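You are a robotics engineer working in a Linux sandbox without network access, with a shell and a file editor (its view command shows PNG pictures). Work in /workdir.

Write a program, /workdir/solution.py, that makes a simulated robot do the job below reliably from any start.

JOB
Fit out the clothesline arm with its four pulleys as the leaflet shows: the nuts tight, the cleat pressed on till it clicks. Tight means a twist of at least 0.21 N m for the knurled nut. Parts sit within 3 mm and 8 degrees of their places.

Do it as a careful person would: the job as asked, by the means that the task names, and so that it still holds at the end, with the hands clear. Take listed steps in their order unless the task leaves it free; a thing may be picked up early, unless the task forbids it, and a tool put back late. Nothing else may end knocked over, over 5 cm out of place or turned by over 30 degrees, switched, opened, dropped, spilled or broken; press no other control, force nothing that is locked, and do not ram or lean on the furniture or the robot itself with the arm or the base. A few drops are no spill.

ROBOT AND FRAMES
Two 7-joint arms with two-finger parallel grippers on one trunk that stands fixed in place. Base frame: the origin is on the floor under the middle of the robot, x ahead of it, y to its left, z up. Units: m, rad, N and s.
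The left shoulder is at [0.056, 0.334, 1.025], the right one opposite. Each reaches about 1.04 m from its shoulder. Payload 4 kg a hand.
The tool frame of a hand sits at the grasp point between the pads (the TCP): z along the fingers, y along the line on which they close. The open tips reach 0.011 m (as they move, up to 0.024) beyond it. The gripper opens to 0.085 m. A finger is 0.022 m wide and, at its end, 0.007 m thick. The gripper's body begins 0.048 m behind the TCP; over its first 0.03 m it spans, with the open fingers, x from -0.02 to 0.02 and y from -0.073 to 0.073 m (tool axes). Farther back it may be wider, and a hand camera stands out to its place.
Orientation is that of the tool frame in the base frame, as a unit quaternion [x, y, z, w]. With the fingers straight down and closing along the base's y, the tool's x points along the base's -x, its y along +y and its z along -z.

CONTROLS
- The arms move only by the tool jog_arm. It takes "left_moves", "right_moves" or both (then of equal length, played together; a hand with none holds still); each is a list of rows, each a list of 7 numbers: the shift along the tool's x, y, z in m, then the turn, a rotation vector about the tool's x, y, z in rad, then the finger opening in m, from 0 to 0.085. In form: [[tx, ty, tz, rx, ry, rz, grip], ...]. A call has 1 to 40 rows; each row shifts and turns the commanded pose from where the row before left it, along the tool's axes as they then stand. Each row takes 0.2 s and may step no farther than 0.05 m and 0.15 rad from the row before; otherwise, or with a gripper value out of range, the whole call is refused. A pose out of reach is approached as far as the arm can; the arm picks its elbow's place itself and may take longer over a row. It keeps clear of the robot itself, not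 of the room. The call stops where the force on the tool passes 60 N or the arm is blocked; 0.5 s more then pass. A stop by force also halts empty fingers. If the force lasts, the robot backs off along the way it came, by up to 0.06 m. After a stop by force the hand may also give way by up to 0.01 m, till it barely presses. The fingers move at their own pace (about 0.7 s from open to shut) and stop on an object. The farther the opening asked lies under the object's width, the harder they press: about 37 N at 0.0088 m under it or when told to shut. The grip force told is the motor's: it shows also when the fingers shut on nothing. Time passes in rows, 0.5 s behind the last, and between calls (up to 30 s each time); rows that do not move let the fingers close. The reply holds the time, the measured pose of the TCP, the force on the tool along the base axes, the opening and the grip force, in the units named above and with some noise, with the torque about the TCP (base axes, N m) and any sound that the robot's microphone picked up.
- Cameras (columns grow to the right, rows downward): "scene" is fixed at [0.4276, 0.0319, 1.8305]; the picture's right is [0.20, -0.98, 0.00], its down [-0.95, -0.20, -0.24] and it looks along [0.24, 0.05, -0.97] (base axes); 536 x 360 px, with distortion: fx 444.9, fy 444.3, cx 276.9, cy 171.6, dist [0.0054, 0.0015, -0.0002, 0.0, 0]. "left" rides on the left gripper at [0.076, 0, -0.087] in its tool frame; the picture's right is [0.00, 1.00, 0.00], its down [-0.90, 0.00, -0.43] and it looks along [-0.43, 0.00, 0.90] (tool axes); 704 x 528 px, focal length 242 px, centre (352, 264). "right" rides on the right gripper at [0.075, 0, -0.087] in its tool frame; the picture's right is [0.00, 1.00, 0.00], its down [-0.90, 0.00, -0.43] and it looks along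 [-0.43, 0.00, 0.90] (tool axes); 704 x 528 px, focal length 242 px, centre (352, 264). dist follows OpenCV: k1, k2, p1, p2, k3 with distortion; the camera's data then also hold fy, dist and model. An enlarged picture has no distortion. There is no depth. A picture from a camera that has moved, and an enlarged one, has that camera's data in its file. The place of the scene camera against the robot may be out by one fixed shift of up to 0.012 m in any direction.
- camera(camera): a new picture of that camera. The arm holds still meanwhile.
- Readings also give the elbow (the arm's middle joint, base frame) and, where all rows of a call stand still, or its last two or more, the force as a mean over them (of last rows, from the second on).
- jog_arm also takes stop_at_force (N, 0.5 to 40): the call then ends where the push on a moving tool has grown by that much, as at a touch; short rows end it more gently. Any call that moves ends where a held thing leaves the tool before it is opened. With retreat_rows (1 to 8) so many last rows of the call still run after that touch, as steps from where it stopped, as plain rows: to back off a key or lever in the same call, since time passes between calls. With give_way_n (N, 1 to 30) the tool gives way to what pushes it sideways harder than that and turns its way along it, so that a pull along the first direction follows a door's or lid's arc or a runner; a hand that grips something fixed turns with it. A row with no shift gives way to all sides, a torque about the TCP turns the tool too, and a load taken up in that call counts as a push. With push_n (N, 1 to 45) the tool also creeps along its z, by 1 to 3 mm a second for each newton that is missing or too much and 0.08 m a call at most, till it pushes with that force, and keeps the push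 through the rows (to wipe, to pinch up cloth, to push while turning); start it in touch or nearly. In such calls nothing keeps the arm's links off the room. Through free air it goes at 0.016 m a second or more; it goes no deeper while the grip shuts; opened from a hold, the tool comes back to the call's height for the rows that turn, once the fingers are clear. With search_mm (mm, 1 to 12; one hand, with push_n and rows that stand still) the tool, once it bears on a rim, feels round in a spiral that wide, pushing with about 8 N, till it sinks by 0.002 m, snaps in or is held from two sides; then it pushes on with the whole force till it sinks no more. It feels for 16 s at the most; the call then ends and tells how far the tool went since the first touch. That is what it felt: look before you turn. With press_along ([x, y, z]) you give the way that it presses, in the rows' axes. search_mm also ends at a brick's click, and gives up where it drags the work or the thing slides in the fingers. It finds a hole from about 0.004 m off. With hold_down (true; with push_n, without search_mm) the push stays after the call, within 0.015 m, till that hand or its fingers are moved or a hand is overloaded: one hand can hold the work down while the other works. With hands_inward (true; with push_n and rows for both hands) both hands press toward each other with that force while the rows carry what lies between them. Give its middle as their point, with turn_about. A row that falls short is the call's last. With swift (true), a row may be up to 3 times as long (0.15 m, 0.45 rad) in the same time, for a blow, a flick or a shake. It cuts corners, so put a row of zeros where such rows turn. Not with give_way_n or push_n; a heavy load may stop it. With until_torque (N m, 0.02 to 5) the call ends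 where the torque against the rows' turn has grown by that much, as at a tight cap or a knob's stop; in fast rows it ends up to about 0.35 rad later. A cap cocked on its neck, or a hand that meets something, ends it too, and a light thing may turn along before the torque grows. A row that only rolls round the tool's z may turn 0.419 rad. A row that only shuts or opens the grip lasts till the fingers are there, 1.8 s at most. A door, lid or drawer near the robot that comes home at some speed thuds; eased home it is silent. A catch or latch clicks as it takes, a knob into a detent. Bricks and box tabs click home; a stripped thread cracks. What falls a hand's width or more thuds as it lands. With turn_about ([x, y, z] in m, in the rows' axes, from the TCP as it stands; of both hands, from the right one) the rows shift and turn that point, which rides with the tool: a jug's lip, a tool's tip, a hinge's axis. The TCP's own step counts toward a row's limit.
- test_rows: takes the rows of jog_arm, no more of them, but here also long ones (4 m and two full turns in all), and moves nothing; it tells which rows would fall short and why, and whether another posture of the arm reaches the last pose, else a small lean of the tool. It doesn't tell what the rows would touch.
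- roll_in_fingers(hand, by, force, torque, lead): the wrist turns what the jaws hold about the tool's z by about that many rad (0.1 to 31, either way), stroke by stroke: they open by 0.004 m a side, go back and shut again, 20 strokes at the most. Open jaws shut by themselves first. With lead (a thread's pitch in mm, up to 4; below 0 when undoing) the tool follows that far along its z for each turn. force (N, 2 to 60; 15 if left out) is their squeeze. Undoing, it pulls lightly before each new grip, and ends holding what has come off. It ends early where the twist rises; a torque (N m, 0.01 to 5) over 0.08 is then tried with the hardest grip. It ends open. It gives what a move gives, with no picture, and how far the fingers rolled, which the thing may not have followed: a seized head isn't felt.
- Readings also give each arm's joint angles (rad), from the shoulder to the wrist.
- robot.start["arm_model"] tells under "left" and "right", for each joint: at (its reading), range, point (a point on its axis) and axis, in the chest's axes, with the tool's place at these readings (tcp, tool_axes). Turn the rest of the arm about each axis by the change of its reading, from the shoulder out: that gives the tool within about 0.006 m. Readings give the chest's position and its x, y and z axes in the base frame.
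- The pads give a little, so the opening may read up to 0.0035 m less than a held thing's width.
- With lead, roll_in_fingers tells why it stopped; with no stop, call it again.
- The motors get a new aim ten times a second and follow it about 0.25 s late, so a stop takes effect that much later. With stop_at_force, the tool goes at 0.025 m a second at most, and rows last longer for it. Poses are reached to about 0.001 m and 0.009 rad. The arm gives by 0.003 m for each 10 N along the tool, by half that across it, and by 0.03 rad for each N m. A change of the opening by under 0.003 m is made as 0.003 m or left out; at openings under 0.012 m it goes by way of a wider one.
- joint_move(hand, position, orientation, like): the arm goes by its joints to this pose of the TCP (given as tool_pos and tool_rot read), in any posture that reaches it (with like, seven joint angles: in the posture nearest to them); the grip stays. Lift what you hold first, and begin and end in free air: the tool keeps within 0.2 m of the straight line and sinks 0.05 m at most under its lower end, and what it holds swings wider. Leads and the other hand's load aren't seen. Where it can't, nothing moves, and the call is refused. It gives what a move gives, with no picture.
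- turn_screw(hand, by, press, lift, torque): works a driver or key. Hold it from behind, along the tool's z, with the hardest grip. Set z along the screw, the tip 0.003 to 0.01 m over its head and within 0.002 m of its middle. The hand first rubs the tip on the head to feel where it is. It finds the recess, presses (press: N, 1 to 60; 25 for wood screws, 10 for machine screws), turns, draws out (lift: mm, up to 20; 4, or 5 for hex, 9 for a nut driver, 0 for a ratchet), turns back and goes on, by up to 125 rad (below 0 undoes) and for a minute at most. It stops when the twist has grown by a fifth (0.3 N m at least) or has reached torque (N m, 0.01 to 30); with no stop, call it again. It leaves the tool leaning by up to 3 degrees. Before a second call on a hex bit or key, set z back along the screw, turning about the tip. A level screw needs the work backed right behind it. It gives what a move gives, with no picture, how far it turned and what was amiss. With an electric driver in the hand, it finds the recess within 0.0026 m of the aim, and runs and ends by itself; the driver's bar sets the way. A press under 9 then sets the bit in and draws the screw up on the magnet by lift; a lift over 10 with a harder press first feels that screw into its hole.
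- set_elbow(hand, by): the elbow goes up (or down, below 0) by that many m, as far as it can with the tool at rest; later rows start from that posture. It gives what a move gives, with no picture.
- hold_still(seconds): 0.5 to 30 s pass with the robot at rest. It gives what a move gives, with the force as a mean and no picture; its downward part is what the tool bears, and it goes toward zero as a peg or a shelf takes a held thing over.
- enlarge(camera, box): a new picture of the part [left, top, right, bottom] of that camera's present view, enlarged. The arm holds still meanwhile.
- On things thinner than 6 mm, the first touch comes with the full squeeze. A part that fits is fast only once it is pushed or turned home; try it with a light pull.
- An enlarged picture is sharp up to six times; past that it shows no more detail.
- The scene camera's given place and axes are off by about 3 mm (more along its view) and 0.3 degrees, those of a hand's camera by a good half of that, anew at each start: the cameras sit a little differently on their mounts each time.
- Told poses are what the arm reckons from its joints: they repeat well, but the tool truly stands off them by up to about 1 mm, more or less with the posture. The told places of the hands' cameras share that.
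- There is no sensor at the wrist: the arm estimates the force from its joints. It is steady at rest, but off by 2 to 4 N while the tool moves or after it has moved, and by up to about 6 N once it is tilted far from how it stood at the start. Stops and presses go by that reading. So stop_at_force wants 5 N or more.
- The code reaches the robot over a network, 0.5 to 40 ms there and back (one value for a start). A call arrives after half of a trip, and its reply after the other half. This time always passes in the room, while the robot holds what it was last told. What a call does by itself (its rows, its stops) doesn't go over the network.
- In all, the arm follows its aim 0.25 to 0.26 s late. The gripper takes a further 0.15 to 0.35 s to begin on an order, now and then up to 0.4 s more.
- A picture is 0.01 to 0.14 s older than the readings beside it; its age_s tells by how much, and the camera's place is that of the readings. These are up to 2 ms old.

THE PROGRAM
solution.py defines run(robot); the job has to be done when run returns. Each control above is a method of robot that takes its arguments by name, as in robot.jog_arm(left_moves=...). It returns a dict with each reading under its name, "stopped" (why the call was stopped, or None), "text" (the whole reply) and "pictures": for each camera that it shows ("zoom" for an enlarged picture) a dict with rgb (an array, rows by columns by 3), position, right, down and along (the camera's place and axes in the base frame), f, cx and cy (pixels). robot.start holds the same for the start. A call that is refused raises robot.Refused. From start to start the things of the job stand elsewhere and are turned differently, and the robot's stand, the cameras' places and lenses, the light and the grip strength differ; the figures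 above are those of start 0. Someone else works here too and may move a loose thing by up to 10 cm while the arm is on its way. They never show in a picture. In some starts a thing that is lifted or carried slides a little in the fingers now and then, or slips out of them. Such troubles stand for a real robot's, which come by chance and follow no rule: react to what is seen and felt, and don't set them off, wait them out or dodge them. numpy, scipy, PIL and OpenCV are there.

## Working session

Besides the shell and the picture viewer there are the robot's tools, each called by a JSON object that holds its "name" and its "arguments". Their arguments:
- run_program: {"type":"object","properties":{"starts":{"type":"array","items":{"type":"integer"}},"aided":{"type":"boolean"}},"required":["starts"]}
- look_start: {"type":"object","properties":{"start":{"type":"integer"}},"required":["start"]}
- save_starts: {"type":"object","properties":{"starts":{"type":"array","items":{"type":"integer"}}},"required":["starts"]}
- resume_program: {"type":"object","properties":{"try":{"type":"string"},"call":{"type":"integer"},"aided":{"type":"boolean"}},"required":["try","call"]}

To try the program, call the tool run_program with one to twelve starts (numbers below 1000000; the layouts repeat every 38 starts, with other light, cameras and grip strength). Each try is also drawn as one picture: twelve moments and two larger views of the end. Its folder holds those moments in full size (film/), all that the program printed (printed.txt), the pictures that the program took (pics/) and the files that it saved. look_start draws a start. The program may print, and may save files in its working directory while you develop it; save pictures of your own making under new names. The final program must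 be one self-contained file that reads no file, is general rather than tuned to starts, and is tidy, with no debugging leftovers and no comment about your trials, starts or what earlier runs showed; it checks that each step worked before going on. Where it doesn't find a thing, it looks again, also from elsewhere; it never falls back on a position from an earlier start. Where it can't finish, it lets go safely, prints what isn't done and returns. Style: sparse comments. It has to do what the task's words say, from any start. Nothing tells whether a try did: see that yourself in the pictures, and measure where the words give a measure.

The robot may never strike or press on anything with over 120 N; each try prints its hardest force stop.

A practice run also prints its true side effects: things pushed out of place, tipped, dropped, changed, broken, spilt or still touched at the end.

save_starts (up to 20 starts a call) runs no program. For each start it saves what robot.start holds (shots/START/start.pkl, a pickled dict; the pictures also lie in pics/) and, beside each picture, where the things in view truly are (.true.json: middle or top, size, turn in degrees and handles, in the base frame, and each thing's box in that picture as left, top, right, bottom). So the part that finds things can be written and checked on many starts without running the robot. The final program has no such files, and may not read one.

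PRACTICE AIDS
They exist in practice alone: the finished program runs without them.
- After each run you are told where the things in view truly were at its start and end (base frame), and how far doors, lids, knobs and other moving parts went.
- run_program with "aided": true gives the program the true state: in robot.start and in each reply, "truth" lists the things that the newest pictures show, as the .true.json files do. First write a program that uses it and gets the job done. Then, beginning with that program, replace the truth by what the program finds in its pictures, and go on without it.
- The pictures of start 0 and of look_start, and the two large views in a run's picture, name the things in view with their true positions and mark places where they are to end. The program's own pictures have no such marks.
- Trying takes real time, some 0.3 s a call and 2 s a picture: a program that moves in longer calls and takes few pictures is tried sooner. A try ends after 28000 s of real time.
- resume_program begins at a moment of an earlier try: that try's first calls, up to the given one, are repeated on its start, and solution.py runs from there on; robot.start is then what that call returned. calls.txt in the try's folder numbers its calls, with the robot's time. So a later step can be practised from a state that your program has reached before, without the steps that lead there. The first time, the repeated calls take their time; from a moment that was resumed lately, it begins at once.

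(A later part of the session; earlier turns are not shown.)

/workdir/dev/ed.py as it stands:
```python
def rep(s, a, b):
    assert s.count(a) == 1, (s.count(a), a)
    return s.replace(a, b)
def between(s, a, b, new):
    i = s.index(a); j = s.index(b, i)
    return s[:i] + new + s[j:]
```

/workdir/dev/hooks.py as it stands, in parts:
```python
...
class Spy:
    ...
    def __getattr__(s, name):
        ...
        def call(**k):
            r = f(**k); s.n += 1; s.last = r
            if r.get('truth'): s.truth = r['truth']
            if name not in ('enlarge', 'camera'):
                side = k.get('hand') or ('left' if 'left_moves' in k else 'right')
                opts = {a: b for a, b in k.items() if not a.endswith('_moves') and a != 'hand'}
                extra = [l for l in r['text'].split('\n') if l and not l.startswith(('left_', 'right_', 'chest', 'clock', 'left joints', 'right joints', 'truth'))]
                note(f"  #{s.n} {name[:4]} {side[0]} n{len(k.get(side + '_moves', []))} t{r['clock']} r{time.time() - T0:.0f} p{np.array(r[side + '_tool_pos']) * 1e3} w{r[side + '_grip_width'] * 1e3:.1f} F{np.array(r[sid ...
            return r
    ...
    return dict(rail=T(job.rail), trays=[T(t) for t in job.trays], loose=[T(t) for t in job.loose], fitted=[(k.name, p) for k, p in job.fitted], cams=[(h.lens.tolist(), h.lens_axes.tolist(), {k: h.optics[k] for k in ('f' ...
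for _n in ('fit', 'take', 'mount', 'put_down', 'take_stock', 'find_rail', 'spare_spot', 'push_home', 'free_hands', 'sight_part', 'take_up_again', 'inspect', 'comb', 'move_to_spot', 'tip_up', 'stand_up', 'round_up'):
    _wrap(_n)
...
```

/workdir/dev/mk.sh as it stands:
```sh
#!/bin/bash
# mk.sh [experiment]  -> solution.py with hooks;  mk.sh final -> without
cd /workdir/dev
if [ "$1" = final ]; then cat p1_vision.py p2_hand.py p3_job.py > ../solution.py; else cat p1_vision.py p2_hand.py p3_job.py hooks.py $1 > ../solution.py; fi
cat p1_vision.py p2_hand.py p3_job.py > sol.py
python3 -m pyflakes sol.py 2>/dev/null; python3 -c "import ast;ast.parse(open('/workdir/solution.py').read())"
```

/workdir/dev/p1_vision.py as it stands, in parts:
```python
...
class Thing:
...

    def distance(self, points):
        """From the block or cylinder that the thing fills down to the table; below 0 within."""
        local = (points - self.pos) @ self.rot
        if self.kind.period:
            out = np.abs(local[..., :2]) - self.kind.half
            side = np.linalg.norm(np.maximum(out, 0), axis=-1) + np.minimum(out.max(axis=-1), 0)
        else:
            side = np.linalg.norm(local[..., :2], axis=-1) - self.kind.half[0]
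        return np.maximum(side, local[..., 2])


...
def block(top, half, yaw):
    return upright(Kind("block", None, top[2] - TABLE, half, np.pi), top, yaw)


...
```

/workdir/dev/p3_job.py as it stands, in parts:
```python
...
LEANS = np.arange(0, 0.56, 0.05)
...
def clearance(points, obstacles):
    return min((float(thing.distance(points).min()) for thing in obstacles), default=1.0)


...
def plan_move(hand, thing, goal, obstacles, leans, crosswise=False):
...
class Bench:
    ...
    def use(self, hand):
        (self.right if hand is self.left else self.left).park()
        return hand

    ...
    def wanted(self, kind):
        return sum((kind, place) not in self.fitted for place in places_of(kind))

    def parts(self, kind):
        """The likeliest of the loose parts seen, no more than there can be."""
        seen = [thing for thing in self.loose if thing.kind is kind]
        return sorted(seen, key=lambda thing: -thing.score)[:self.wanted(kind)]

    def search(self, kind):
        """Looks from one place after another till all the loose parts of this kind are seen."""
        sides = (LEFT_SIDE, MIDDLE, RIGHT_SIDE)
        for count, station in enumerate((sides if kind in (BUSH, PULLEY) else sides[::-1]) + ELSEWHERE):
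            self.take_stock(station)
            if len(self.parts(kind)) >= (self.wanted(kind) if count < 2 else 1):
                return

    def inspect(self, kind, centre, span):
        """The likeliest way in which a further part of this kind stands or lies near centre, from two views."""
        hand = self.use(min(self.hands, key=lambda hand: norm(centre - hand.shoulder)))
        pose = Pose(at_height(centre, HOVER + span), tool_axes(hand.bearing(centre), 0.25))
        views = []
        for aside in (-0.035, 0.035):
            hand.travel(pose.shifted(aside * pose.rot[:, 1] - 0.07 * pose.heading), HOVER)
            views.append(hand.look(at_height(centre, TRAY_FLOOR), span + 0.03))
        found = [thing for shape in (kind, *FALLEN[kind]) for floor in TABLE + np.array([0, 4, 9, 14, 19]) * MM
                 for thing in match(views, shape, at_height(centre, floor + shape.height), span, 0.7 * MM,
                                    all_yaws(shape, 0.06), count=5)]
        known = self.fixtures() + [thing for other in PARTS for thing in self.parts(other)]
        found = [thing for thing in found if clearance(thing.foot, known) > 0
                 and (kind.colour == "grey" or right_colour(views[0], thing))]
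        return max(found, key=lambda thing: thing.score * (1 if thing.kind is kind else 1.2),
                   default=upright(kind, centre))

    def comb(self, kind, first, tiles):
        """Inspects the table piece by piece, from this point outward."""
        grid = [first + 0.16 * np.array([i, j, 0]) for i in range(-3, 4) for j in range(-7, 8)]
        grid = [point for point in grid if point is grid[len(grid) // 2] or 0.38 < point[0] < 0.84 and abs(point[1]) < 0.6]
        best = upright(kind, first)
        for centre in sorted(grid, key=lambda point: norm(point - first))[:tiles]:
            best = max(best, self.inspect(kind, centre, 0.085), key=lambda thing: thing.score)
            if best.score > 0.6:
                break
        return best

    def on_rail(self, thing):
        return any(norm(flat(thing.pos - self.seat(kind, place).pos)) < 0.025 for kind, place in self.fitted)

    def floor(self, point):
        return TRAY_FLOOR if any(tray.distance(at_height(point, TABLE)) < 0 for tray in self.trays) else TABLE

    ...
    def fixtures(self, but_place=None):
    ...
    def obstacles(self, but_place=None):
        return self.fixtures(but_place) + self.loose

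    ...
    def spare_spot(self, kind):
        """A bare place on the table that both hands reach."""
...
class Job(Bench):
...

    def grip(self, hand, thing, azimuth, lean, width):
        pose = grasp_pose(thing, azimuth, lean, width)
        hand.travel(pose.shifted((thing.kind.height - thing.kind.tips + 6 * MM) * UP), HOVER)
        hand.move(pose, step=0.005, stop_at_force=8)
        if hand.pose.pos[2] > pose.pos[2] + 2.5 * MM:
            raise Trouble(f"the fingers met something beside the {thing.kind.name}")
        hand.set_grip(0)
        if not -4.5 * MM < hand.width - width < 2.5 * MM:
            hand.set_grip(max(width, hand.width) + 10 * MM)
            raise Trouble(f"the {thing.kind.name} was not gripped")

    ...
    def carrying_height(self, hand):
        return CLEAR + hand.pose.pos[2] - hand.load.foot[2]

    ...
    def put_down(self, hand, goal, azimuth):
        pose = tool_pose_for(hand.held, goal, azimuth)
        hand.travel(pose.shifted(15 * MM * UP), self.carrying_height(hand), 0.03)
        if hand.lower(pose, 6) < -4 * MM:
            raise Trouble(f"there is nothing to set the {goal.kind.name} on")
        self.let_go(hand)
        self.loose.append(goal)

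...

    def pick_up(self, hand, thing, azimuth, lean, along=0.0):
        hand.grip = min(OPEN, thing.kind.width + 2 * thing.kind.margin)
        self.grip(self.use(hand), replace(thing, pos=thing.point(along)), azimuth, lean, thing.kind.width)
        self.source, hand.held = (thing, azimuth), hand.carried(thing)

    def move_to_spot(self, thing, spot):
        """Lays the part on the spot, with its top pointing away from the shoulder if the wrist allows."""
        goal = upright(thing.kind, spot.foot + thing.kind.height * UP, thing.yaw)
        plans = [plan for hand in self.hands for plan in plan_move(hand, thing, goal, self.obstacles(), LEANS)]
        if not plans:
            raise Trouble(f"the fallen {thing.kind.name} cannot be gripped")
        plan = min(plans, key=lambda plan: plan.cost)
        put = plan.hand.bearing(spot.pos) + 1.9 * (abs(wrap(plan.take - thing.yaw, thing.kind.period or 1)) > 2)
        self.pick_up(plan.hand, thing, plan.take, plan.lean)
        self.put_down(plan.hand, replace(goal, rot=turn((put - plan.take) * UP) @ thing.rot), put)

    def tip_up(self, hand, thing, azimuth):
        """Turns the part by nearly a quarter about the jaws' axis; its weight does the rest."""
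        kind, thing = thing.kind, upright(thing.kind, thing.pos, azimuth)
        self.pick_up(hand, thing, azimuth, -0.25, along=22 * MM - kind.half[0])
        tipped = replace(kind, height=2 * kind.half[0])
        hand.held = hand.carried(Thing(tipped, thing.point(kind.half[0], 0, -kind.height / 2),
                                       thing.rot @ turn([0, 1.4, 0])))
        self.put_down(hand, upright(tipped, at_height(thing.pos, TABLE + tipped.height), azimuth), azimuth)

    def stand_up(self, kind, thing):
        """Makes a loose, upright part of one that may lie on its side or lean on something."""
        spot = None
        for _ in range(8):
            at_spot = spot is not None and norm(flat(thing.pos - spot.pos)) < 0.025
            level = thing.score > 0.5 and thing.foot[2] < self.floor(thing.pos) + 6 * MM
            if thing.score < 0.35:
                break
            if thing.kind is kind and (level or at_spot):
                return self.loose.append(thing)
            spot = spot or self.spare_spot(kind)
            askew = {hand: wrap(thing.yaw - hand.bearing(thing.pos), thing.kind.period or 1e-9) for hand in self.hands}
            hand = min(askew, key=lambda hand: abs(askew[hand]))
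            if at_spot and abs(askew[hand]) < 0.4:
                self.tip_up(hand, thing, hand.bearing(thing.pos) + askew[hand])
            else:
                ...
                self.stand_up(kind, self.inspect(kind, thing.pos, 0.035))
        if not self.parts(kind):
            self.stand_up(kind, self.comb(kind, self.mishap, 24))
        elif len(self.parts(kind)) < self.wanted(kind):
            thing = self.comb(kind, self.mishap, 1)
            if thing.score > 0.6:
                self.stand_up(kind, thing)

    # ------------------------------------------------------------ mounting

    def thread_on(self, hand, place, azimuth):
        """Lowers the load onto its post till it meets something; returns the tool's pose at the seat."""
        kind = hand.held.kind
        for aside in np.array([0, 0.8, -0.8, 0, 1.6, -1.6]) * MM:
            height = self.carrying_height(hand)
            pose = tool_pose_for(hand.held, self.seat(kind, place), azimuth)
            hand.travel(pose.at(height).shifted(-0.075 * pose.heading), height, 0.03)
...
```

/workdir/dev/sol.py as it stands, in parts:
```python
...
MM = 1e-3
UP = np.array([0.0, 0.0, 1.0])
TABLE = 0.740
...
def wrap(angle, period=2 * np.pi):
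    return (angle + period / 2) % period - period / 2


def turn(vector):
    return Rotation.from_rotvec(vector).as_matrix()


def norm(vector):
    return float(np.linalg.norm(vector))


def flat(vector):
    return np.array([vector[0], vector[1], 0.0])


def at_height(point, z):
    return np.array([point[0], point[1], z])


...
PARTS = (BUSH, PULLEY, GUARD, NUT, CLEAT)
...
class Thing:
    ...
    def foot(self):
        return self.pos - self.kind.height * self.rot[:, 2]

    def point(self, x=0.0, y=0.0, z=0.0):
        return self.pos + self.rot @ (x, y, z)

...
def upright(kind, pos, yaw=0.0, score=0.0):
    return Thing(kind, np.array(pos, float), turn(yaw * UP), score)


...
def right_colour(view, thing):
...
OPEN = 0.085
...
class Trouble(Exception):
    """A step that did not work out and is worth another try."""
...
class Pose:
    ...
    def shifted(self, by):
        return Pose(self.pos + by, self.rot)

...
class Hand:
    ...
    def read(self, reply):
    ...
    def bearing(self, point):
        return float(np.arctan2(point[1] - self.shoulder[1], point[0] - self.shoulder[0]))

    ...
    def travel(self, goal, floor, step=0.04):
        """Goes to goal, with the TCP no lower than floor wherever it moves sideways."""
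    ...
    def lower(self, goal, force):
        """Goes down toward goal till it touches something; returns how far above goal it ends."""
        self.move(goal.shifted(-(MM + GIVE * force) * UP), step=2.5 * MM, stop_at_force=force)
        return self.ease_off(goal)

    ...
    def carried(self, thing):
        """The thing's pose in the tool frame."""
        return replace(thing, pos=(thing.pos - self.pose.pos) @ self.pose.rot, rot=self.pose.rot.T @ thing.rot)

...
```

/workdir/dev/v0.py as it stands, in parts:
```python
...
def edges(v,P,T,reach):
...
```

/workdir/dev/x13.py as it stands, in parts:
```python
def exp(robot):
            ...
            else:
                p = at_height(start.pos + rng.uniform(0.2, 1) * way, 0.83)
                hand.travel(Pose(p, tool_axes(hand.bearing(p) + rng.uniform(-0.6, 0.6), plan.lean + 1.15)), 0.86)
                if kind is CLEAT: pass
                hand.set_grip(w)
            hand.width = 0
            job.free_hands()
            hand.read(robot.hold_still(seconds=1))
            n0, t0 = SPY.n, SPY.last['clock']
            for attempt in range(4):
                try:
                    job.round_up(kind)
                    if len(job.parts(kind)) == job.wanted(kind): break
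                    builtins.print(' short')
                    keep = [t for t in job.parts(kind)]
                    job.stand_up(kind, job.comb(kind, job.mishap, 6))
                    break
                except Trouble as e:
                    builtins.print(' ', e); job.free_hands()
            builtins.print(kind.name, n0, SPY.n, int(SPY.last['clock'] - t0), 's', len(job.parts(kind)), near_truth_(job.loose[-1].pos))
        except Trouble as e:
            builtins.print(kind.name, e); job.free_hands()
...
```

```bash
cd /workdir/dev; grep -A7 "^MOVE_TO_SPOT" ../runs/028_start8/notes.txt | cut -c1-220; python3 show.py 028_start8 2 0.6 58 60 74 76; cp /tmp/a.png /tmp/b1.png; python3 show.py 028_start2 2 0.6 63 65 67 69; cp /tmp/a.png /tmp/b2.png;  python3 show.py 028_start4 2 0.6 64 66; python3 - <<'E'
import cv2,numpy as np
ims=[cv2.imread(f) for f in ('/tmp/b1.png','/tmp/b2.png','/tmp/a.png')]
h=max(i.shape[0] for i in ims)
ims=[np.pad(i,((0,h-i.shape[0]),(0,0),(0,0))) for i in ims]
w=max(i.shape[1] for i in ims)
ims=[np.pad(i,((0,0),(0,w-i.shape[1]),(0,0))) for i in ims]
cv2.imwrite('/tmp/a.png',np.vstack([np.hstack(ims[:2]),np.hstack([ims[2],ims[2]*0])[:h//2+5]]))
E
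```

```text
MOVE_TO_SPOT [62] guard [572.6  18.8 783. ] yaw 75.6 tilt 0.0 s0.46 guard [459. 110. 769.] yaw -84.8 tilt 0.0 s1.00
  #63 jog_ l n12 t112.4 r134 p[379.  500.8 978.8] w85.1 F[ 0.8 -0.4 -0.5] T[0.07 0.09 0.13] q6 1.09 q7 0.54   
  #64 jog_ r n16 t116.9 r138 p[572.8  18.2 806. ] w73.1 F[ 0.  -1.2 -0.9] T[ 0.11  0.13 -0.04] q6 1.10 q7 0.53   
  #65 jog_ r n5 t118.4 r139 p[572.4  18.1 784.5] w73.1 F[ 1.4 -0.7 -0.1] T[ 0.08  0.18 -0.01] q6 1.05 q7 0.52 {'stop_at_force': 8}  
  #66 jog_ r n1 t120.3 r142 p[579.9  20.  809.5] w0.0 F[-1.  -1.7  8.3] T[0.   0.23 0.  ] q6 1.09 q7 0.54  stopped in row 1 (right hand): the held thing left the tool; the commanded pose is now the 
  #67 jog_ r n1 t122.2 r145 p[580.1  20.  809. ] w75.7 F[ 0.1 -0.6  0.2] T[0.05 0.01 0.02] q6 1.10 q7 0.54   
TROUBLE move_to_spot the guard was not gripped
FREE_HANDS [67] 
```

View /tmp/a.png

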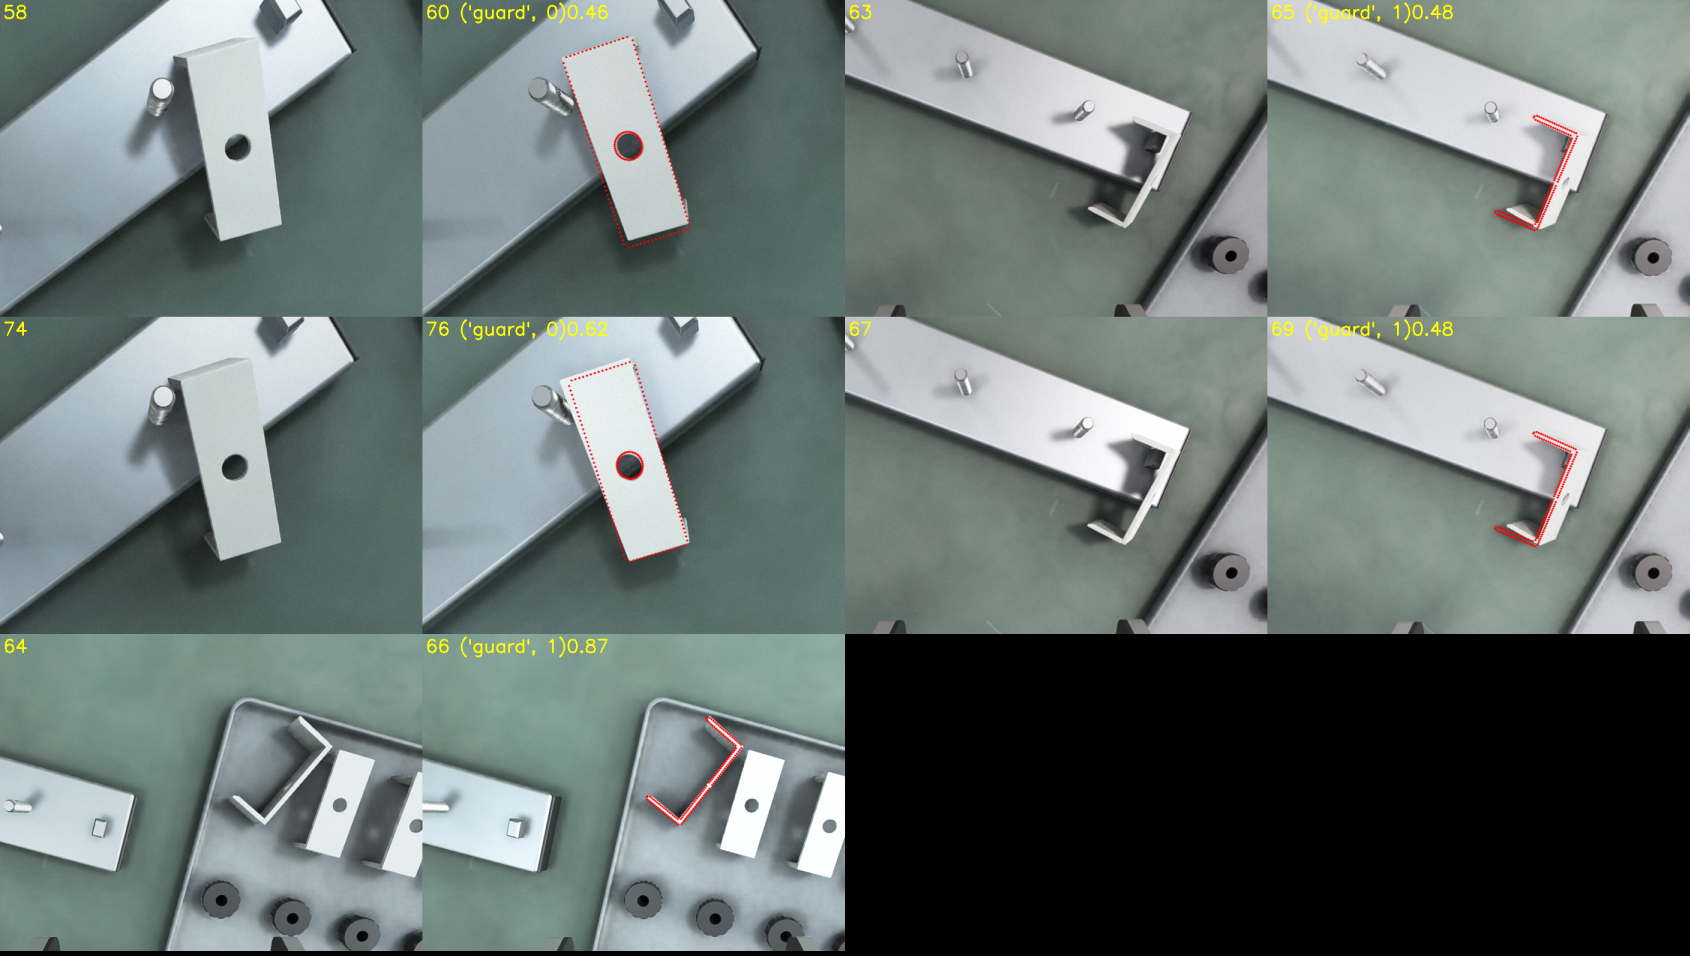

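```bash
cd /workdir/dev; python3 - <<'E'
from ed import *
s=open('p3_job.py').read()
s=between(s,'''        known = self.fixtures() + [''','''    def on_rail(''','''        known = self.fixtures() + [thing for other in PARTS for thing in self.parts(other)]
        found = [thing for thing in found if clearance(thing.footprint() + 3 * MM * UP, known) > -2 * MM
                 and (kind.colour == "grey" or right_colour(views[0], thing))]
        return max(found, key=lambda thing: thing.score * (1 if thing.kind is kind else 1.2),
                   default=upright(kind, centre))

    def comb(self, kind, first):
        """Inspects the table piece by piece, from this point outward."""
        grid = [np.array([x, y, TABLE]) for x in (0.45, 0.61, 0.77) for y in np.arange(-0.48, 0.6, 0.16)]
        best = upright(kind, first)
        for centre in sorted([first] + grid, key=lambda point: norm(point - first)):
            best = max(best, self.inspect(kind, centre, 0.085), key=lambda thing: thing.score - 0.3 * norm(thing.foot - first))
            if best.score > 0.6:
                break
        return best

''')
s=rep(s,'def grip(self, hand, thing, azimuth, lean, width):','def grip(self, hand, thing, azimuth, lean, width, slack=0.0):')
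s=rep(s,'if not -4.5 * MM < hand.width - width < 2.5 * MM:','if abs(hand.width - width + MM) > 3.5 * MM + slack:')
s=rep(s,'''        hand.travel(pose.shifted(15 * MM * UP), self.carrying_height(hand), 0.03)
        if hand.lower(pose, 6) < -4 * MM:
''','''        hand.travel(pose.shifted(20 * MM * UP), self.carrying_height(hand), 0.03)
        if hand.lower(pose.shifted(-8 * MM * UP), 6) < -4 * MM:
''')
s=between(s,'''    def pick_up(''','''    # ------------------------------------------------------------ mounting''','''    def pick_up(self, hand, thing, azimuth, lean, along=0.0):
        width = thing.kind.width
        self.use(hand).grip = min(OPEN, width + 2 * thing.kind.margin)
        self.grip(hand, replace(thing, pos=thing.point(along)), azimuth, lean, width, slack=6 * MM)
        self.source, hand.held = (thing, azimuth), hand.carried(thing)

    def move_to_spot(self, thing, spot):
        """Lays the part on the spot, with its top pointing away from the shoulder if the wrist allows."""
        for tips in np.arange(self.floor(thing.pos) + 2 * MM, thing.pos[2] - 6 * MM, 3 * MM) - thing.foot[2]:
            thing = replace(thing, kind=replace(thing.kind, tips=tips))
            goal = upright(thing.kind, spot.foot + thing.kind.height * UP, thing.yaw)
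            plans = [plan for hand in self.hands for plan in plan_move(hand, thing, goal, self.obstacles(), LEANS)]
            if plans:
                break
        else:
            raise Trouble(f"the fallen {thing.kind.name} cannot be gripped")
        plan = min(plans, key=lambda plan: plan.cost)
        backward = thing.kind.period > np.pi and np.cos(plan.take - thing.yaw) < 0
        put = plan.hand.bearing(spot.pos) + 1.9 * backward
        self.pick_up(plan.hand, thing, plan.take, plan.lean)
        self.put_down(plan.hand, replace(goal, rot=turn((put - plan.take) * UP) @ thing.rot), put)

    def tip_up(self, hand, thing, azimuth):
        """Turns the part by nearly a quarter about the jaws' axis; its weight does the rest."""
        kind, thing = thing.kind, upright(thing.kind, thing.pos, azimuth)
        self.pick_up(hand, thing, azimuth, -0.25, along=22 * MM - kind.half[0])
        tipped = replace(kind, height=2 * kind.half[0])
        hand.held = hand.carried(Thing(tipped, thing.point(kind.half[0], 0, -kind.height / 2),
                                       thing.rot @ turn([0, 1.4, 0])))
        self.put_down(hand, upright(tipped, at_height(thing.pos, TABLE + tipped.height), azimuth), azimuth)

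    def stand_up(self, kind, thing):
        """Makes a loose, upright part of one that may lie on its side or lean on something."""
        spot = None
        for _ in range(8):
            if thing.score < 0.35:
                break
            at_spot = spot is not None and norm(flat(thing.pos - spot.pos)) < 0.025
            level = thing.score > 0.7 and thing.foot[2] < self.floor(thing.pos) + 6 * MM
            if thing.kind is kind and (level or at_spot):
                return self.loose.append(thing)
            spot = spot or self.spare_spot(kind)
            askew = {hand: wrap(thing.yaw - hand.bearing(thing.pos), thing.kind.period or 1e-9) for hand in self.hands}
            hand = min(askew, key=lambda hand: abs(askew[hand]))
            if at_spot and abs(askew[hand]) < 0.4:
                self.tip_up(hand, thing, hand.bearing(thing.pos) + askew[hand])
            else:
                self.move_to_spot(thing, spot)
            thing = self.inspect(kind, self.loose.pop().pos, 0.035)
        raise Trouble(f"the fallen {kind.name} was not set upright")

    def round_up(self, kind):
        """Finds the loose parts again; one that has fallen waits till it is the last of its kind."""
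        known = self.parts(kind)
        self.search(kind)
        for thing in self.parts(kind):
            if all(norm(flat(thing.pos - other.pos)) > 6 * MM for other in known):
                self.loose.remove(thing)
                self.loose.append(self.inspect(kind, thing.pos, 0.035))

    # ------------------------------------------------------------ mounting''')
s=rep(s,'''    # ------------------------------------------------------------ mounting    # ------------------------------------------------------------ mounting''','''    # ------------------------------------------------------------ mounting''')
open('p3_job.py','w').write(s)
E
sed -n '/parts that have fallen/,/mounting/p' p3_job.py | tail -30
```

```text
    def stand_up(self, kind, thing):
        """Makes a loose, upright part of one that may lie on its side or lean on something."""
        spot = None
        for _ in range(8):
            if thing.score < 0.35:
                break
            at_spot = spot is not None and norm(flat(thing.pos - spot.pos)) < 0.025
            level = thing.score > 0.7 and thing.foot[2] < self.floor(thing.pos) + 6 * MM
            if thing.kind is kind and (level or at_spot):
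                return self.loose.append(thing)
            spot = spot or self.spare_spot(kind)
            askew = {hand: wrap(thing.yaw - hand.bearing(thing.pos), thing.kind.period or 1e-9) for hand in self.hands}
            hand = min(askew, key=lambda hand: abs(askew[hand]))
            if at_spot and abs(askew[hand]) < 0.4:
                self.tip_up(hand, thing, hand.bearing(thing.pos) + askew[hand])
            else:
                self.move_to_spot(thing, spot)
            thing = self.inspect(kind, self.loose.pop().pos, 0.035)
        raise Trouble(f"the fallen {kind.name} was not set upright")

    def round_up(self, kind):
        """Finds the loose parts again; one that has fallen waits till it is the last of its kind."""
        known = self.parts(kind)
        self.search(kind)
        for thing in self.parts(kind):
            if all(norm(flat(thing.pos - other.pos)) > 6 * MM for other in known):
                self.loose.remove(thing)
                self.loose.append(self.inspect(kind, thing.pos, 0.035))

    # ------------------------------------------------------------ mounting
```

```bash
cd /workdir/dev; python3 - <<'E'
from ed import *
s=open('p3_job.py').read()
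s=between(s,'''    def comb(''','''    def on_rail(''','''    def comb(self, kind, first):
        """Inspects the table piece by piece, from this point outward, till a part is plainly seen."""
        grid = [np.array([x, y, TABLE]) for x in (0.45, 0.61, 0.77) for y in np.arange(-0.48, 0.6, 0.16)]
        found = []
        for centre in sorted([first] + grid, key=lambda point: norm(point - first)):
            found.append(self.inspect(kind, centre, 0.085))
            if found[-1].score > 0.6:
                return found[-1]
        return max(found, key=lambda thing: thing.score - 0.3 * norm(thing.foot - first))

''')
s=between(s,'''    def move_to_spot(''','''    def tip_up(''','''    def plan_lowest_grip(self, thing, spot):
        """The way to the spot with the fingers as far down as the things around allow, or None."""
        for tips in np.arange(self.floor(thing.pos) + 2 * MM, thing.pos[2] - 6 * MM, 3 * MM):
            kind = replace(thing.kind, tips=tips - thing.foot[2])
            goal = upright(kind, spot + kind.height * UP, thing.yaw)
            plans = [plan for hand in self.hands
                     for plan in plan_move(hand, replace(thing, kind=kind), goal, self.obstacles(), LEANS)]
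            if plans:
                return min(plans, key=lambda plan: plan.cost)
        return None

    def lay_out(self, plan, spot):
        """Lays the part on the spot, with its top pointing away from the shoulder if the wrist allows."""
        thing = plan.thing
        backward = thing.kind.period > np.pi and np.cos(plan.take - thing.yaw) < 0
        put = plan.hand.bearing(spot) + 1.9 * backward
        self.pick_up(plan.hand, thing, plan.take, plan.lean)
        self.put_down(plan.hand, upright(thing.kind, spot + thing.kind.height * UP, thing.yaw + put - plan.take), put)

''')
s=between(s,'''    def stand_up(''','''    # ------------------------------------------------------------ mounting''','''    def stand_up(self, kind, thing):
        """Makes a loose, upright part of one that may lie or lean; if it is hemmed in, it has to wait."""
        spot = None
        for _ in range(8):
            if thing.score < 0.35:
                return
            at_spot = spot is not None and norm(flat(thing.pos - spot)) < 0.025
            level = thing.score > 0.7 and thing.foot[2] < self.floor(thing.pos) + 6 * MM
            if thing.kind is kind and (level or at_spot):
                self.loose.append(thing)
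                return
            spot = self.spare_spot(kind).foot if spot is None else spot
            period = thing.kind.period
            askew = {hand: wrap(thing.yaw - hand.bearing(spot), period) if period else 0 for hand in self.hands}
            hand = min(askew, key=lambda hand: abs(askew[hand]))
            if at_spot and abs(askew[hand]) < 0.4:
                self.tip_up(hand, thing, hand.bearing(spot) + askew[hand])
            elif plan := self.plan_lowest_grip(thing, spot):
                self.lay_out(plan, spot)
            else:
                self.loose.append(block(thing.pos, thing.kind.half, thing.yaw))
                return
            thing = self.inspect(kind, self.loose.pop().pos, 0.035)

    def round_up(self, kind):
        """Finds the loose parts again, with a close look for any that is in a new place or missing."""
        known = self.parts(kind)
        self.search(kind)
        for thing in self.parts(kind):
            if all(norm(flat(thing.pos - other.pos)) > 6 * MM for other in known):
                self.loose.remove(thing)
                self.stand_up(kind, self.inspect(kind, thing.pos, 0.035))
        if not self.parts(kind):
            self.stand_up(kind, self.comb(kind, self.mishap))
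        elif len(self.parts(kind)) < self.wanted(kind):
            thing = self.inspect(kind, self.mishap, 0.085)
            if thing.score > 0.6:
                self.stand_up(kind, thing)

''')
open('p3_job.py','w').write(s)
s=open('p1_vision.py').read()
s=rep(s,'''    def distance(self, points):''','''    def footprint(self):
        return self.foot + self.kind.edges[:, :2] @ self.rot[:, :2].T

    def distance(self, points):''')
open('p1_vision.py','w').write(s)
s=open('hooks.py').read()
s=rep(s,"'move_to_spot'","'lay_out'")
s=rep(s,"r = f(**k); s.n += 1; s.last = r","r = f(**k); s.n += 1; s.last = r; s.clock = r.get('clock', getattr(s, '_c', 0)) if 'clock' in r else s.__dict__.get('clock', 0)")
s=rep(s,"r.get('clock', getattr(s, '_c', 0)) if","r['clock'] if")
open('hooks.py','w').write(s)
s=open('x13.py').read()
s=s.replace("SPY.last['clock']","SPY.clock").replace('''                    keep = [t for t in job.parts(kind)]
                    job.stand_up(kind, job.comb(kind, job.mishap, 6))
                    break
''','''                    job.stand_up(kind, job.inspect(kind, job.mishap, 0.085))
                    break
''')
open('x13.py','w').write(s)
E
./mk.sh x13.py; awk 'length>120' p?_*.py
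```

```text
(no output)
```

{"name": "run_program", "arguments": {"starts": [0,2,4,5,8,12], "aided": true}}

```text
start 0: the program ran to its end; ended at 789 s after 381 calls; force stops 0; side effects: none; picture: runs/029_start0/film.png
truly, at the start (base frame, m): clothesline arm middle [0.703, 0.079, 0.77], turned -93.0 degrees; pulley bush middle [0.613, 0.486, 0.753], turned -86.0 degrees; line pulley middle [0.771, 0.467, 0.751], turned -86.0 degrees; line guard middle [0.731, -0.159, 0.758], turned -85.0 degrees; pulley bush middle [0.617, 0.432, 0.753], turned -86.0 degrees; line pulley middle [0.778, 0.367, 0.751], turned -86.0 degrees; line guard middle [0.735, -0.213, 0.758], turned -85.0 degrees; pulley bush middle [0.621, 0.378, 0.753], turned -86.0 degrees; line pulley middle [0.685, 0.46, 0.751], turned -86.0 degrees; line guard middle [0.739, -0.267, 0.758], turned -85.0 degrees; pulley bush middle [0.625, 0.324, 0.753], turned -86.0 degrees; line pulley middle [0.692, 0.361, 0.751], turned -86.0 degrees; line guard middle [0.744, -0.32, 0.758], turned -85.0 degrees; knurled nut middle [0.648, -0.166, 0.752], turned -85.0 degrees; knurled nut middle [0.652, -0.219, 0.752], turned -85.0 degrees; knurled nut middle [0.657, -0.273, 0.752], turned -85.0 degrees
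truly, at the end (base frame, m): clothesline arm middle [0.706, 0.08, 0.77], turned -92.0 degrees; pulley bush middle [0.613, 0.486, 0.753], turned -86.0 degrees; line pulley middle [0.771, 0.467, 0.751], turned -86.0 degrees; line guard middle [0.73, -0.158, 0.758], turned -84.0 degrees; pulley bush middle [0.617, 0.432, 0.753], turned -86.0 degrees; line pulley middle [0.778, 0.367, 0.751], turned -86.0 degrees; line guard middle [0.738, -0.206, 0.756], turned 75.0 degrees; pulley bush middle [0.538, 0.033, 0.75], turned 37.0 degrees; line pulley middle [0.685, 0.46, 0.751], turned -86.0 degrees; line guard middle [0.589, -0.223, 0.756], turned -105.0 degrees; pulley bush middle [0.625, 0.324, 0.753], turned -86.0 degrees; line pulley middle [0.624, 0.081, 0.747], turned -84.0 degrees; line guard middle [0.7, -0.285, 0.756], turned -93.0 degrees; knurled nut middle [0.648, -0.166, 0.752], turned -85.0 degrees; knurled nut middle [0.53, -0.053, 0.748], turned 136.0 degrees; knurled nut middle [0.646, -0.282, 0.752], turned -106.0 degrees
 short
guard 57 76 46 s 3 []
bush 86 122 73 s 4 [('y bush', [538, 33, 750], 37.0, 0)]
nut 133 186 109 s 4 [('ed nut', [530, -53, 748], 136.0, 0)]
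  the cleat was not gripped
  the left hand did not get there: out of reach
  the left hand did not get there: out of reach
  the left hand did not get there: out of reach
cleat 196 249 111 s 0 [('y bush', [613, 486, 753], -86.0, 0)]
 short
  the guard was not gripped
 short
  the guard was not gripped
 short
  the guard was not gripped
  the right hand did not get there: out of reach
guard 260 366 251 s 1 [('ed nut', [646, -282, 752], -106.0, 0)]
pulley 375 381 9 s 4 [('pulley', [624, 81, 747], -84.0, 0)]

start 2: the program ran to its end; ended at 348 s after 181 calls; force stops 0; side effects: none; picture: runs/029_start2/film.png
truly, at the start (base frame, m): clothesline arm middle [0.68, 0.046, 0.77], turned -86.0 degrees; pulley bush middle [0.553, 0.454, 0.753], turned -93.0 degrees; line pulley middle [0.708, 0.416, 0.751], turned -93.0 degrees; line guard middle [0.729, -0.214, 0.758], turned -94.0 degrees; pulley bush middle [0.551, 0.4, 0.753], turned -93.0 degrees; line pulley middle [0.703, 0.316, 0.751], turned -93.0 degrees; line guard middle [0.725, -0.268, 0.758], turned -94.0 degrees; pulley bush middle [0.548, 0.346, 0.753], turned -93.0 degrees; line pulley middle [0.622, 0.42, 0.751], turned -93.0 degrees; line guard middle [0.721, -0.322, 0.758], turned -94.0 degrees; pulley bush middle [0.546, 0.292, 0.753], turned -93.0 degrees; line pulley middle [0.617, 0.32, 0.751], turned -93.0 degrees; line guard middle [0.718, -0.376, 0.758], turned -94.0 degrees; knurled nut middle [0.646, -0.208, 0.752], turned -94.0 degrees; knurled nut middle [0.642, -0.262, 0.752], turned -94.0 degrees; knurled nut middle [0.639, -0.316, 0.752], turned -94.0 degrees
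truly, at the end (base frame, m): clothesline arm middle [0.68, 0.046, 0.77], turned -86.0 degrees; pulley bush middle [0.553, 0.454, 0.753], turned -93.0 degrees; line pulley middle [0.708, 0.416, 0.751], turned -93.0 degrees; line guard middle [0.739, -0.221, 0.758], turned -85.0 degrees; pulley bush middle [0.952, -0.507, 0.045], turned 2.0 degrees; line pulley middle [0.703, 0.316, 0.751], turned -93.0 degrees; line guard middle [0.725, -0.268, 0.758], turned -94.0 degrees; pulley bush middle [0.548, 0.346, 0.753], turned -93.0 degrees; line pulley middle [0.622, 0.42, 0.751], turned -93.0 degrees; line guard middle [0.721, -0.322, 0.758], turned -94.0 degrees; pulley bush middle [0.546, 0.292, 0.753], turned -93.0 degrees; line pulley middle [0.617, 0.32, 0.751], turned -93.0 degrees; line guard middle [0.718, -0.376, 0.758], turned -94.0 degrees; knurled nut middle [0.646, -0.208, 0.752], turned -94.0 degrees; knurled nut middle [0.636, -0.096, 0.748], turned -85.0 degrees; knurled nut middle [0.639, -0.316, 0.752], turned -94.0 degrees
guard 54 60 9 s 4 [(' guard', [739, -221, 758], -85.0, 0)]
  the bush was not gripped
  the right hand did not get there: out of reach
  the right hand did not get there: stopped in row 3 (right hand): the held thing left the tool; the commanded pose is now the measured one
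 short
bush 71 165 201 s 3 [('y bush', [553, 454, 753], -93.0, 0)]
nut 175 181 10 s 4 [('ed nut', [636, -96, 748], -85.0, 0)]
Traceback (most recent call last):
  File "solution.py", line 1388, in run
    (DEV or _run)(SPY)
    ~~~~~~~~~~~~~^^^^^
  File "solution.py", line 1457, in exp
    plan = min(plans, key=lambda p: p.cost)
ValueError: min() iterable argument is empty

start 4: the program ran to its end; ended at 1565 s after 787 calls; force stops 0; side effects: none; picture: runs/029_start4/film.png
truly, at the start (base frame, m): clothesline arm middle [0.679, 0.052, 0.77], turned -93.0 degrees; pulley bush middle [0.553, 0.451, 0.753], turned -90.0 degrees; line pulley middle [0.709, 0.42, 0.751], turned -90.0 degrees; line guard middle [0.723, -0.211, 0.758], turned -92.0 degrees; pulley bush middle [0.553, 0.397, 0.753], turned -90.0 degrees; line pulley middle [0.709, 0.32, 0.751], turned -90.0 degrees; line guard middle [0.721, -0.265, 0.758], turned -92.0 degrees; pulley bush middle [0.553, 0.343, 0.753], turned -90.0 degrees; line pulley middle [0.623, 0.42, 0.751], turned -90.0 degrees; line guard middle [0.719, -0.319, 0.758], turned -92.0 degrees; pulley bush middle [0.553, 0.289, 0.753], turned -90.0 degrees; line pulley middle [0.623, 0.32, 0.751], turned -90.0 degrees; line guard middle [0.718, -0.373, 0.758], turned -92.0 degrees; knurled nut middle [0.64, -0.209, 0.752], turned -92.0 degrees; knurled nut middle [0.638, -0.263, 0.752], turned -92.0 degrees; knurled nut middle [0.636, -0.317, 0.752], turned -92.0 degrees
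truly, at the end (base frame, m): clothesline arm middle [0.679, 0.052, 0.77], turned -93.0 degrees; pulley bush middle [0.553, 0.451, 0.753], turned -90.0 degrees; line pulley middle [0.709, 0.42, 0.751], turned -90.0 degrees; line guard middle [0.511, 0.038, 0.754], turned -35.0 degrees; pulley bush middle [0.566, -0.02, 0.749], turned -116.0 degrees; line pulley middle [0.624, 0.186, 0.747], turned -86.0 degrees; line guard middle [0.456, 0.141, 0.754], turned -132.0 degrees; pulley bush middle [0.553, 0.343, 0.753], turned -90.0 degrees; line pulley middle [0.623, 0.42, 0.751], turned -90.0 degrees; line guard middle [0.719, -0.319, 0.758], turned -92.0 degrees; pulley bush middle [0.553, 0.289, 0.753], turned -90.0 degrees; line pulley middle [0.623, 0.32, 0.751], turned -90.0 degrees; line guard middle [0.718, -0.373, 0.758], turned -92.0 degrees; knurled nut middle [0.64, -0.209, 0.752], turned -92.0 degrees; knurled nut middle [0.474, -0.075, 0.748], turned 40.0 degrees; knurled nut middle [0.636, -0.317, 0.752], turned -92.0 degrees
guard 53 97 81 s 4 [(' guard', [511, 38, 754], -35.0, 0)]
  the bush was not gripped
 short
  the bush was not gripped
  the bush was not gripped
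  the bush was not gripped
bush 106 226 244 s 3 [('pulley', [623, 420, 751], -90.0, 0)]
nut 237 259 41 s 4 [('ed nut', [474, -75, 748], 40.0, 0)]
  the fingers met something beside the cleat
  the fingers met something beside the cleat
  the fingers met something beside the cleat
  the fingers met something beside the cleat
cleat 269 720 907 s 0 [('pulley', [623, 420, 751], -90.0, 0)]
guard 728 773 110 s 4 [(' guard', [456, 141, 754], -132.0, 0)]
pulley 781 787 10 s 4 [('pulley', [624, 186, 747], -86.0, 0)]

start 5: the program ran to its end; ended at 538 s after 280 calls; force stops 0; side effects: none; picture: runs/029_start5/film.png
truly, at the start (base frame, m): clothesline arm middle [0.661, 0.102, 0.77], turned -87.0 degrees; pulley bush middle [0.527, 0.502, 0.753], turned -90.0 degrees; line pulley middle [0.682, 0.47, 0.751], turned -90.0 degrees; line guard middle [0.715, -0.143, 0.758], turned -78.0 degrees; pulley bush middle [0.526, 0.448, 0.753], turned -90.0 degrees; line pulley middle [0.682, 0.37, 0.751], turned -90.0 degrees; line guard middle [0.727, -0.195, 0.758], turned -78.0 degrees; pulley bush middle [0.526, 0.394, 0.753], turned -90.0 degrees; line pulley middle [0.596, 0.47, 0.751], turned -90.0 degrees; line guard middle [0.739, -0.248, 0.758], turned -78.0 degrees; pulley bush middle [0.526, 0.34, 0.753], turned -90.0 degrees; line pulley middle [0.596, 0.37, 0.751], turned -90.0 degrees; line guard middle [0.75, -0.301, 0.758], turned -78.0 degrees; knurled nut middle [0.634, -0.16, 0.752], turned -78.0 degrees; knurled nut middle [0.646, -0.213, 0.752], turned -78.0 degrees; knurled nut middle [0.657, -0.266, 0.752], turned -78.0 degrees
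truly, at the end (base frame, m): clothesline arm middle [0.661, 0.102, 0.77], turned -87.0 degrees; pulley bush middle [0.527, 0.502, 0.753], turned -90.0 degrees; line pulley middle [0.682, 0.47, 0.751], turned -90.0 degrees; line guard middle [0.717, -0.147, 0.758], turned -76.0 degrees; pulley bush middle [0.526, 0.448, 0.753], turned -90.0 degrees; line pulley middle [0.656, 0.355, 0.751], turned -89.0 degrees; line guard middle [0.553, 0.015, 0.754], turned 34.0 degrees; pulley bush middle [0.497, -0.118, 0.748], turned 61.0 degrees; line pulley middle [0.596, 0.47, 0.751], turned -90.0 degrees; line guard middle [0.739, -0.248, 0.758], turned -78.0 degrees; pulley bush middle [0.526, 0.34, 0.753], turned -90.0 degrees; line pulley middle [0.596, 0.37, 0.751], turned -90.0 degrees; line guard middle [0.75, -0.301, 0.758], turned -78.0 degrees; knurled nut middle [0.631, -0.166, 0.752], turned -80.0 degrees; knurled nut middle [0.646, -0.213, 0.752], turned -78.0 degrees; knurled nut middle [0.485, 0.019, 0.748], turned -172.0 degrees
guard 54 60 10 s 4 [(' guard', [729, -198, 758], -65.0, 0)]
  the right hand did not get there: out of reach
 short
bush 71 122 106 s 3 [('y bush', [527, 502, 753], -90.0, 0)]
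 short
nut 132 171 70 s 4 [('ed nut', [485, 19, 748], -172.0, 0)]
cleat 183 214 58 s 1 []
guard 224 274 114 s 4 [(' guard', [553, 15, 754], 34.0, 0)]
pulley the fingers met something beside the pulley

start 8: the program ran to its end; ended at 882 s after 426 calls; force stops 0; side effects: none; picture: runs/029_start8/film.png
truly, at the start (base frame, m): clothesline arm middle [0.593, 0.145, 0.77], turned -85.0 degrees; pulley bush middle [0.464, 0.551, 0.753], turned -89.0 degrees; line pulley middle [0.62, 0.521, 0.751], turned -89.0 degrees; line guard middle [0.6, -0.109, 0.758], turned -90.0 degrees; pulley bush middle [0.464, 0.497, 0.753], turned -89.0 degrees; line pulley middle [0.621, 0.421, 0.751], turned -89.0 degrees; line guard middle [0.6, -0.163, 0.758], turned -90.0 degrees; pulley bush middle [0.465, 0.443, 0.753], turned -89.0 degrees; line pulley middle [0.534, 0.52, 0.751], turned -89.0 degrees; line guard middle [0.6, -0.217, 0.758], turned -90.0 degrees; pulley bush middle [0.465, 0.389, 0.753], turned -89.0 degrees; line pulley middle [0.535, 0.42, 0.751], turned -89.0 degrees; line guard middle [0.6, -0.271, 0.758], turned -90.0 degrees; knurled nut middle [0.517, -0.109, 0.752], turned -90.0 degrees; knurled nut middle [0.517, -0.163, 0.752], turned -90.0 degrees; knurled nut middle [0.517, -0.217, 0.752], turned -90.0 degrees
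truly, at the end (base frame, m): 
 short
  the left hand did not get there: out of reach
  the left hand did not get there: stopped in row 7 (left hand): the held thing left the tool; the commanded pose is now the measured one
  the right hand did not get there: out of reach
guard 54 182 304 s 4 [(' guard', [470, 109, 754], -135.0, 0)]
bush the left hand did not get there: out of reach
  the left hand did not get there: out of reach
  the left hand did not get there: out of reach
  the left hand did not get there: out of reach
  the left hand did not get there: out of reach
nut 204 247 72 s 3 [('y bush', [465, 442, 753], -90.0, 0)]
 short
cleat 256 314 114 s 0 []
  the right hand did not get there: out of reach
  the right hand did not get there: out of reach
  the right hand did not get there: out of reach
 short
  the guard was not gripped
guard 323 422 223 s 3 []
pulley the right hand did not get there: out of reach

start 12: the program ran to its end; ended at 568 s after 290 calls; force stops 0; side effects: none; picture: runs/029_start12/film.png
truly, at the start (base frame, m): clothesline arm middle [0.619, 0.007, 0.77], turned -89.0 degrees; pulley bush middle [0.521, 0.403, 0.753], turned -86.0 degrees; line pulley middle [0.679, 0.384, 0.751], turned -86.0 degrees; line guard middle [0.666, -0.256, 0.758], turned -92.0 degrees; pulley bush middle [0.525, 0.349, 0.753], turned -86.0 degrees; line pulley middle [0.686, 0.284, 0.751], turned -86.0 degrees; line guard middle [0.664, -0.31, 0.758], turned -92.0 degrees; pulley bush middle [0.529, 0.296, 0.753], turned -86.0 degrees; line pulley middle [0.593, 0.378, 0.751], turned -86.0 degrees; line guard middle [0.662, -0.364, 0.758], turned -92.0 degrees; pulley bush middle [0.533, 0.242, 0.753], turned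 -86.0 degrees; line pulley middle [0.6, 0.278, 0.751], turned -86.0 degrees; line guard middle [0.659, -0.418, 0.758], turned -92.0 degrees; knurled nut middle [0.583, -0.253, 0.752], turned -92.0 degrees; knurled nut middle [0.581, -0.306, 0.752], turned -92.0 degrees; knurled nut middle [0.579, -0.36, 0.752], turned -92.0 degrees
truly, at the end (base frame, m): clothesline arm middle [0.619, 0.007, 0.77], turned -89.0 degrees; pulley bush middle [0.521, 0.403, 0.753], turned -86.0 degrees; line pulley middle [0.679, 0.384, 0.751], turned -86.0 degrees; line guard middle [0.448, 0.101, 0.754], turned -132.0 degrees; pulley bush middle [0.525, 0.349, 0.753], turned -86.0 degrees; line pulley middle [0.686, 0.284, 0.751], turned -86.0 degrees; line guard middle [0.664, -0.31, 0.758], turned -92.0 degrees; pulley bush middle [0.509, -0.058, 0.75], turned 81.0 degrees; line pulley middle [0.593, 0.378, 0.751], turned -86.0 degrees; line guard middle [0.662, -0.364, 0.758], turned -92.0 degrees; pulley bush middle [0.533, 0.242, 0.753], turned -86.0 degrees; line pulley middle [0.6, 0.279, 0.751], turned -82.0 degrees; line guard middle [0.593, -0.2, 0.754], turned 77.0 degrees; knurled nut middle [0.583, -0.253, 0.752], turned -92.0 degrees; knurled nut middle [0.421, -0.149, 0.748], turned -144.0 degrees; knurled nut middle [0.579, -0.36, 0.752], turned -92.0 degrees
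guard 53 104 111 s 4 [(' guard', [448, 101, 754], -132.0, 0)]
 short
bush 114 157 94 s 4 [('y bush', [509, -58, 750], 81.0, 0)]
nut 167 217 96 s 4 [('ed nut', [421, -149, 748], -144.0, 0)]
cleat the right hand did not get there: out of reach
  the right hand did not get there: out of reach
  the right hand did not get there: out of reach
  the right hand did not get there: out of reach
  the right hand did not get there: out of reach
guard 227 275 97 s 3 [('y bush', [521, 403, 753], -86.0, 0)]
pulley 284 290 10 s 4 [('pulley', [600, 279, 751], -82.0, 0)]
```

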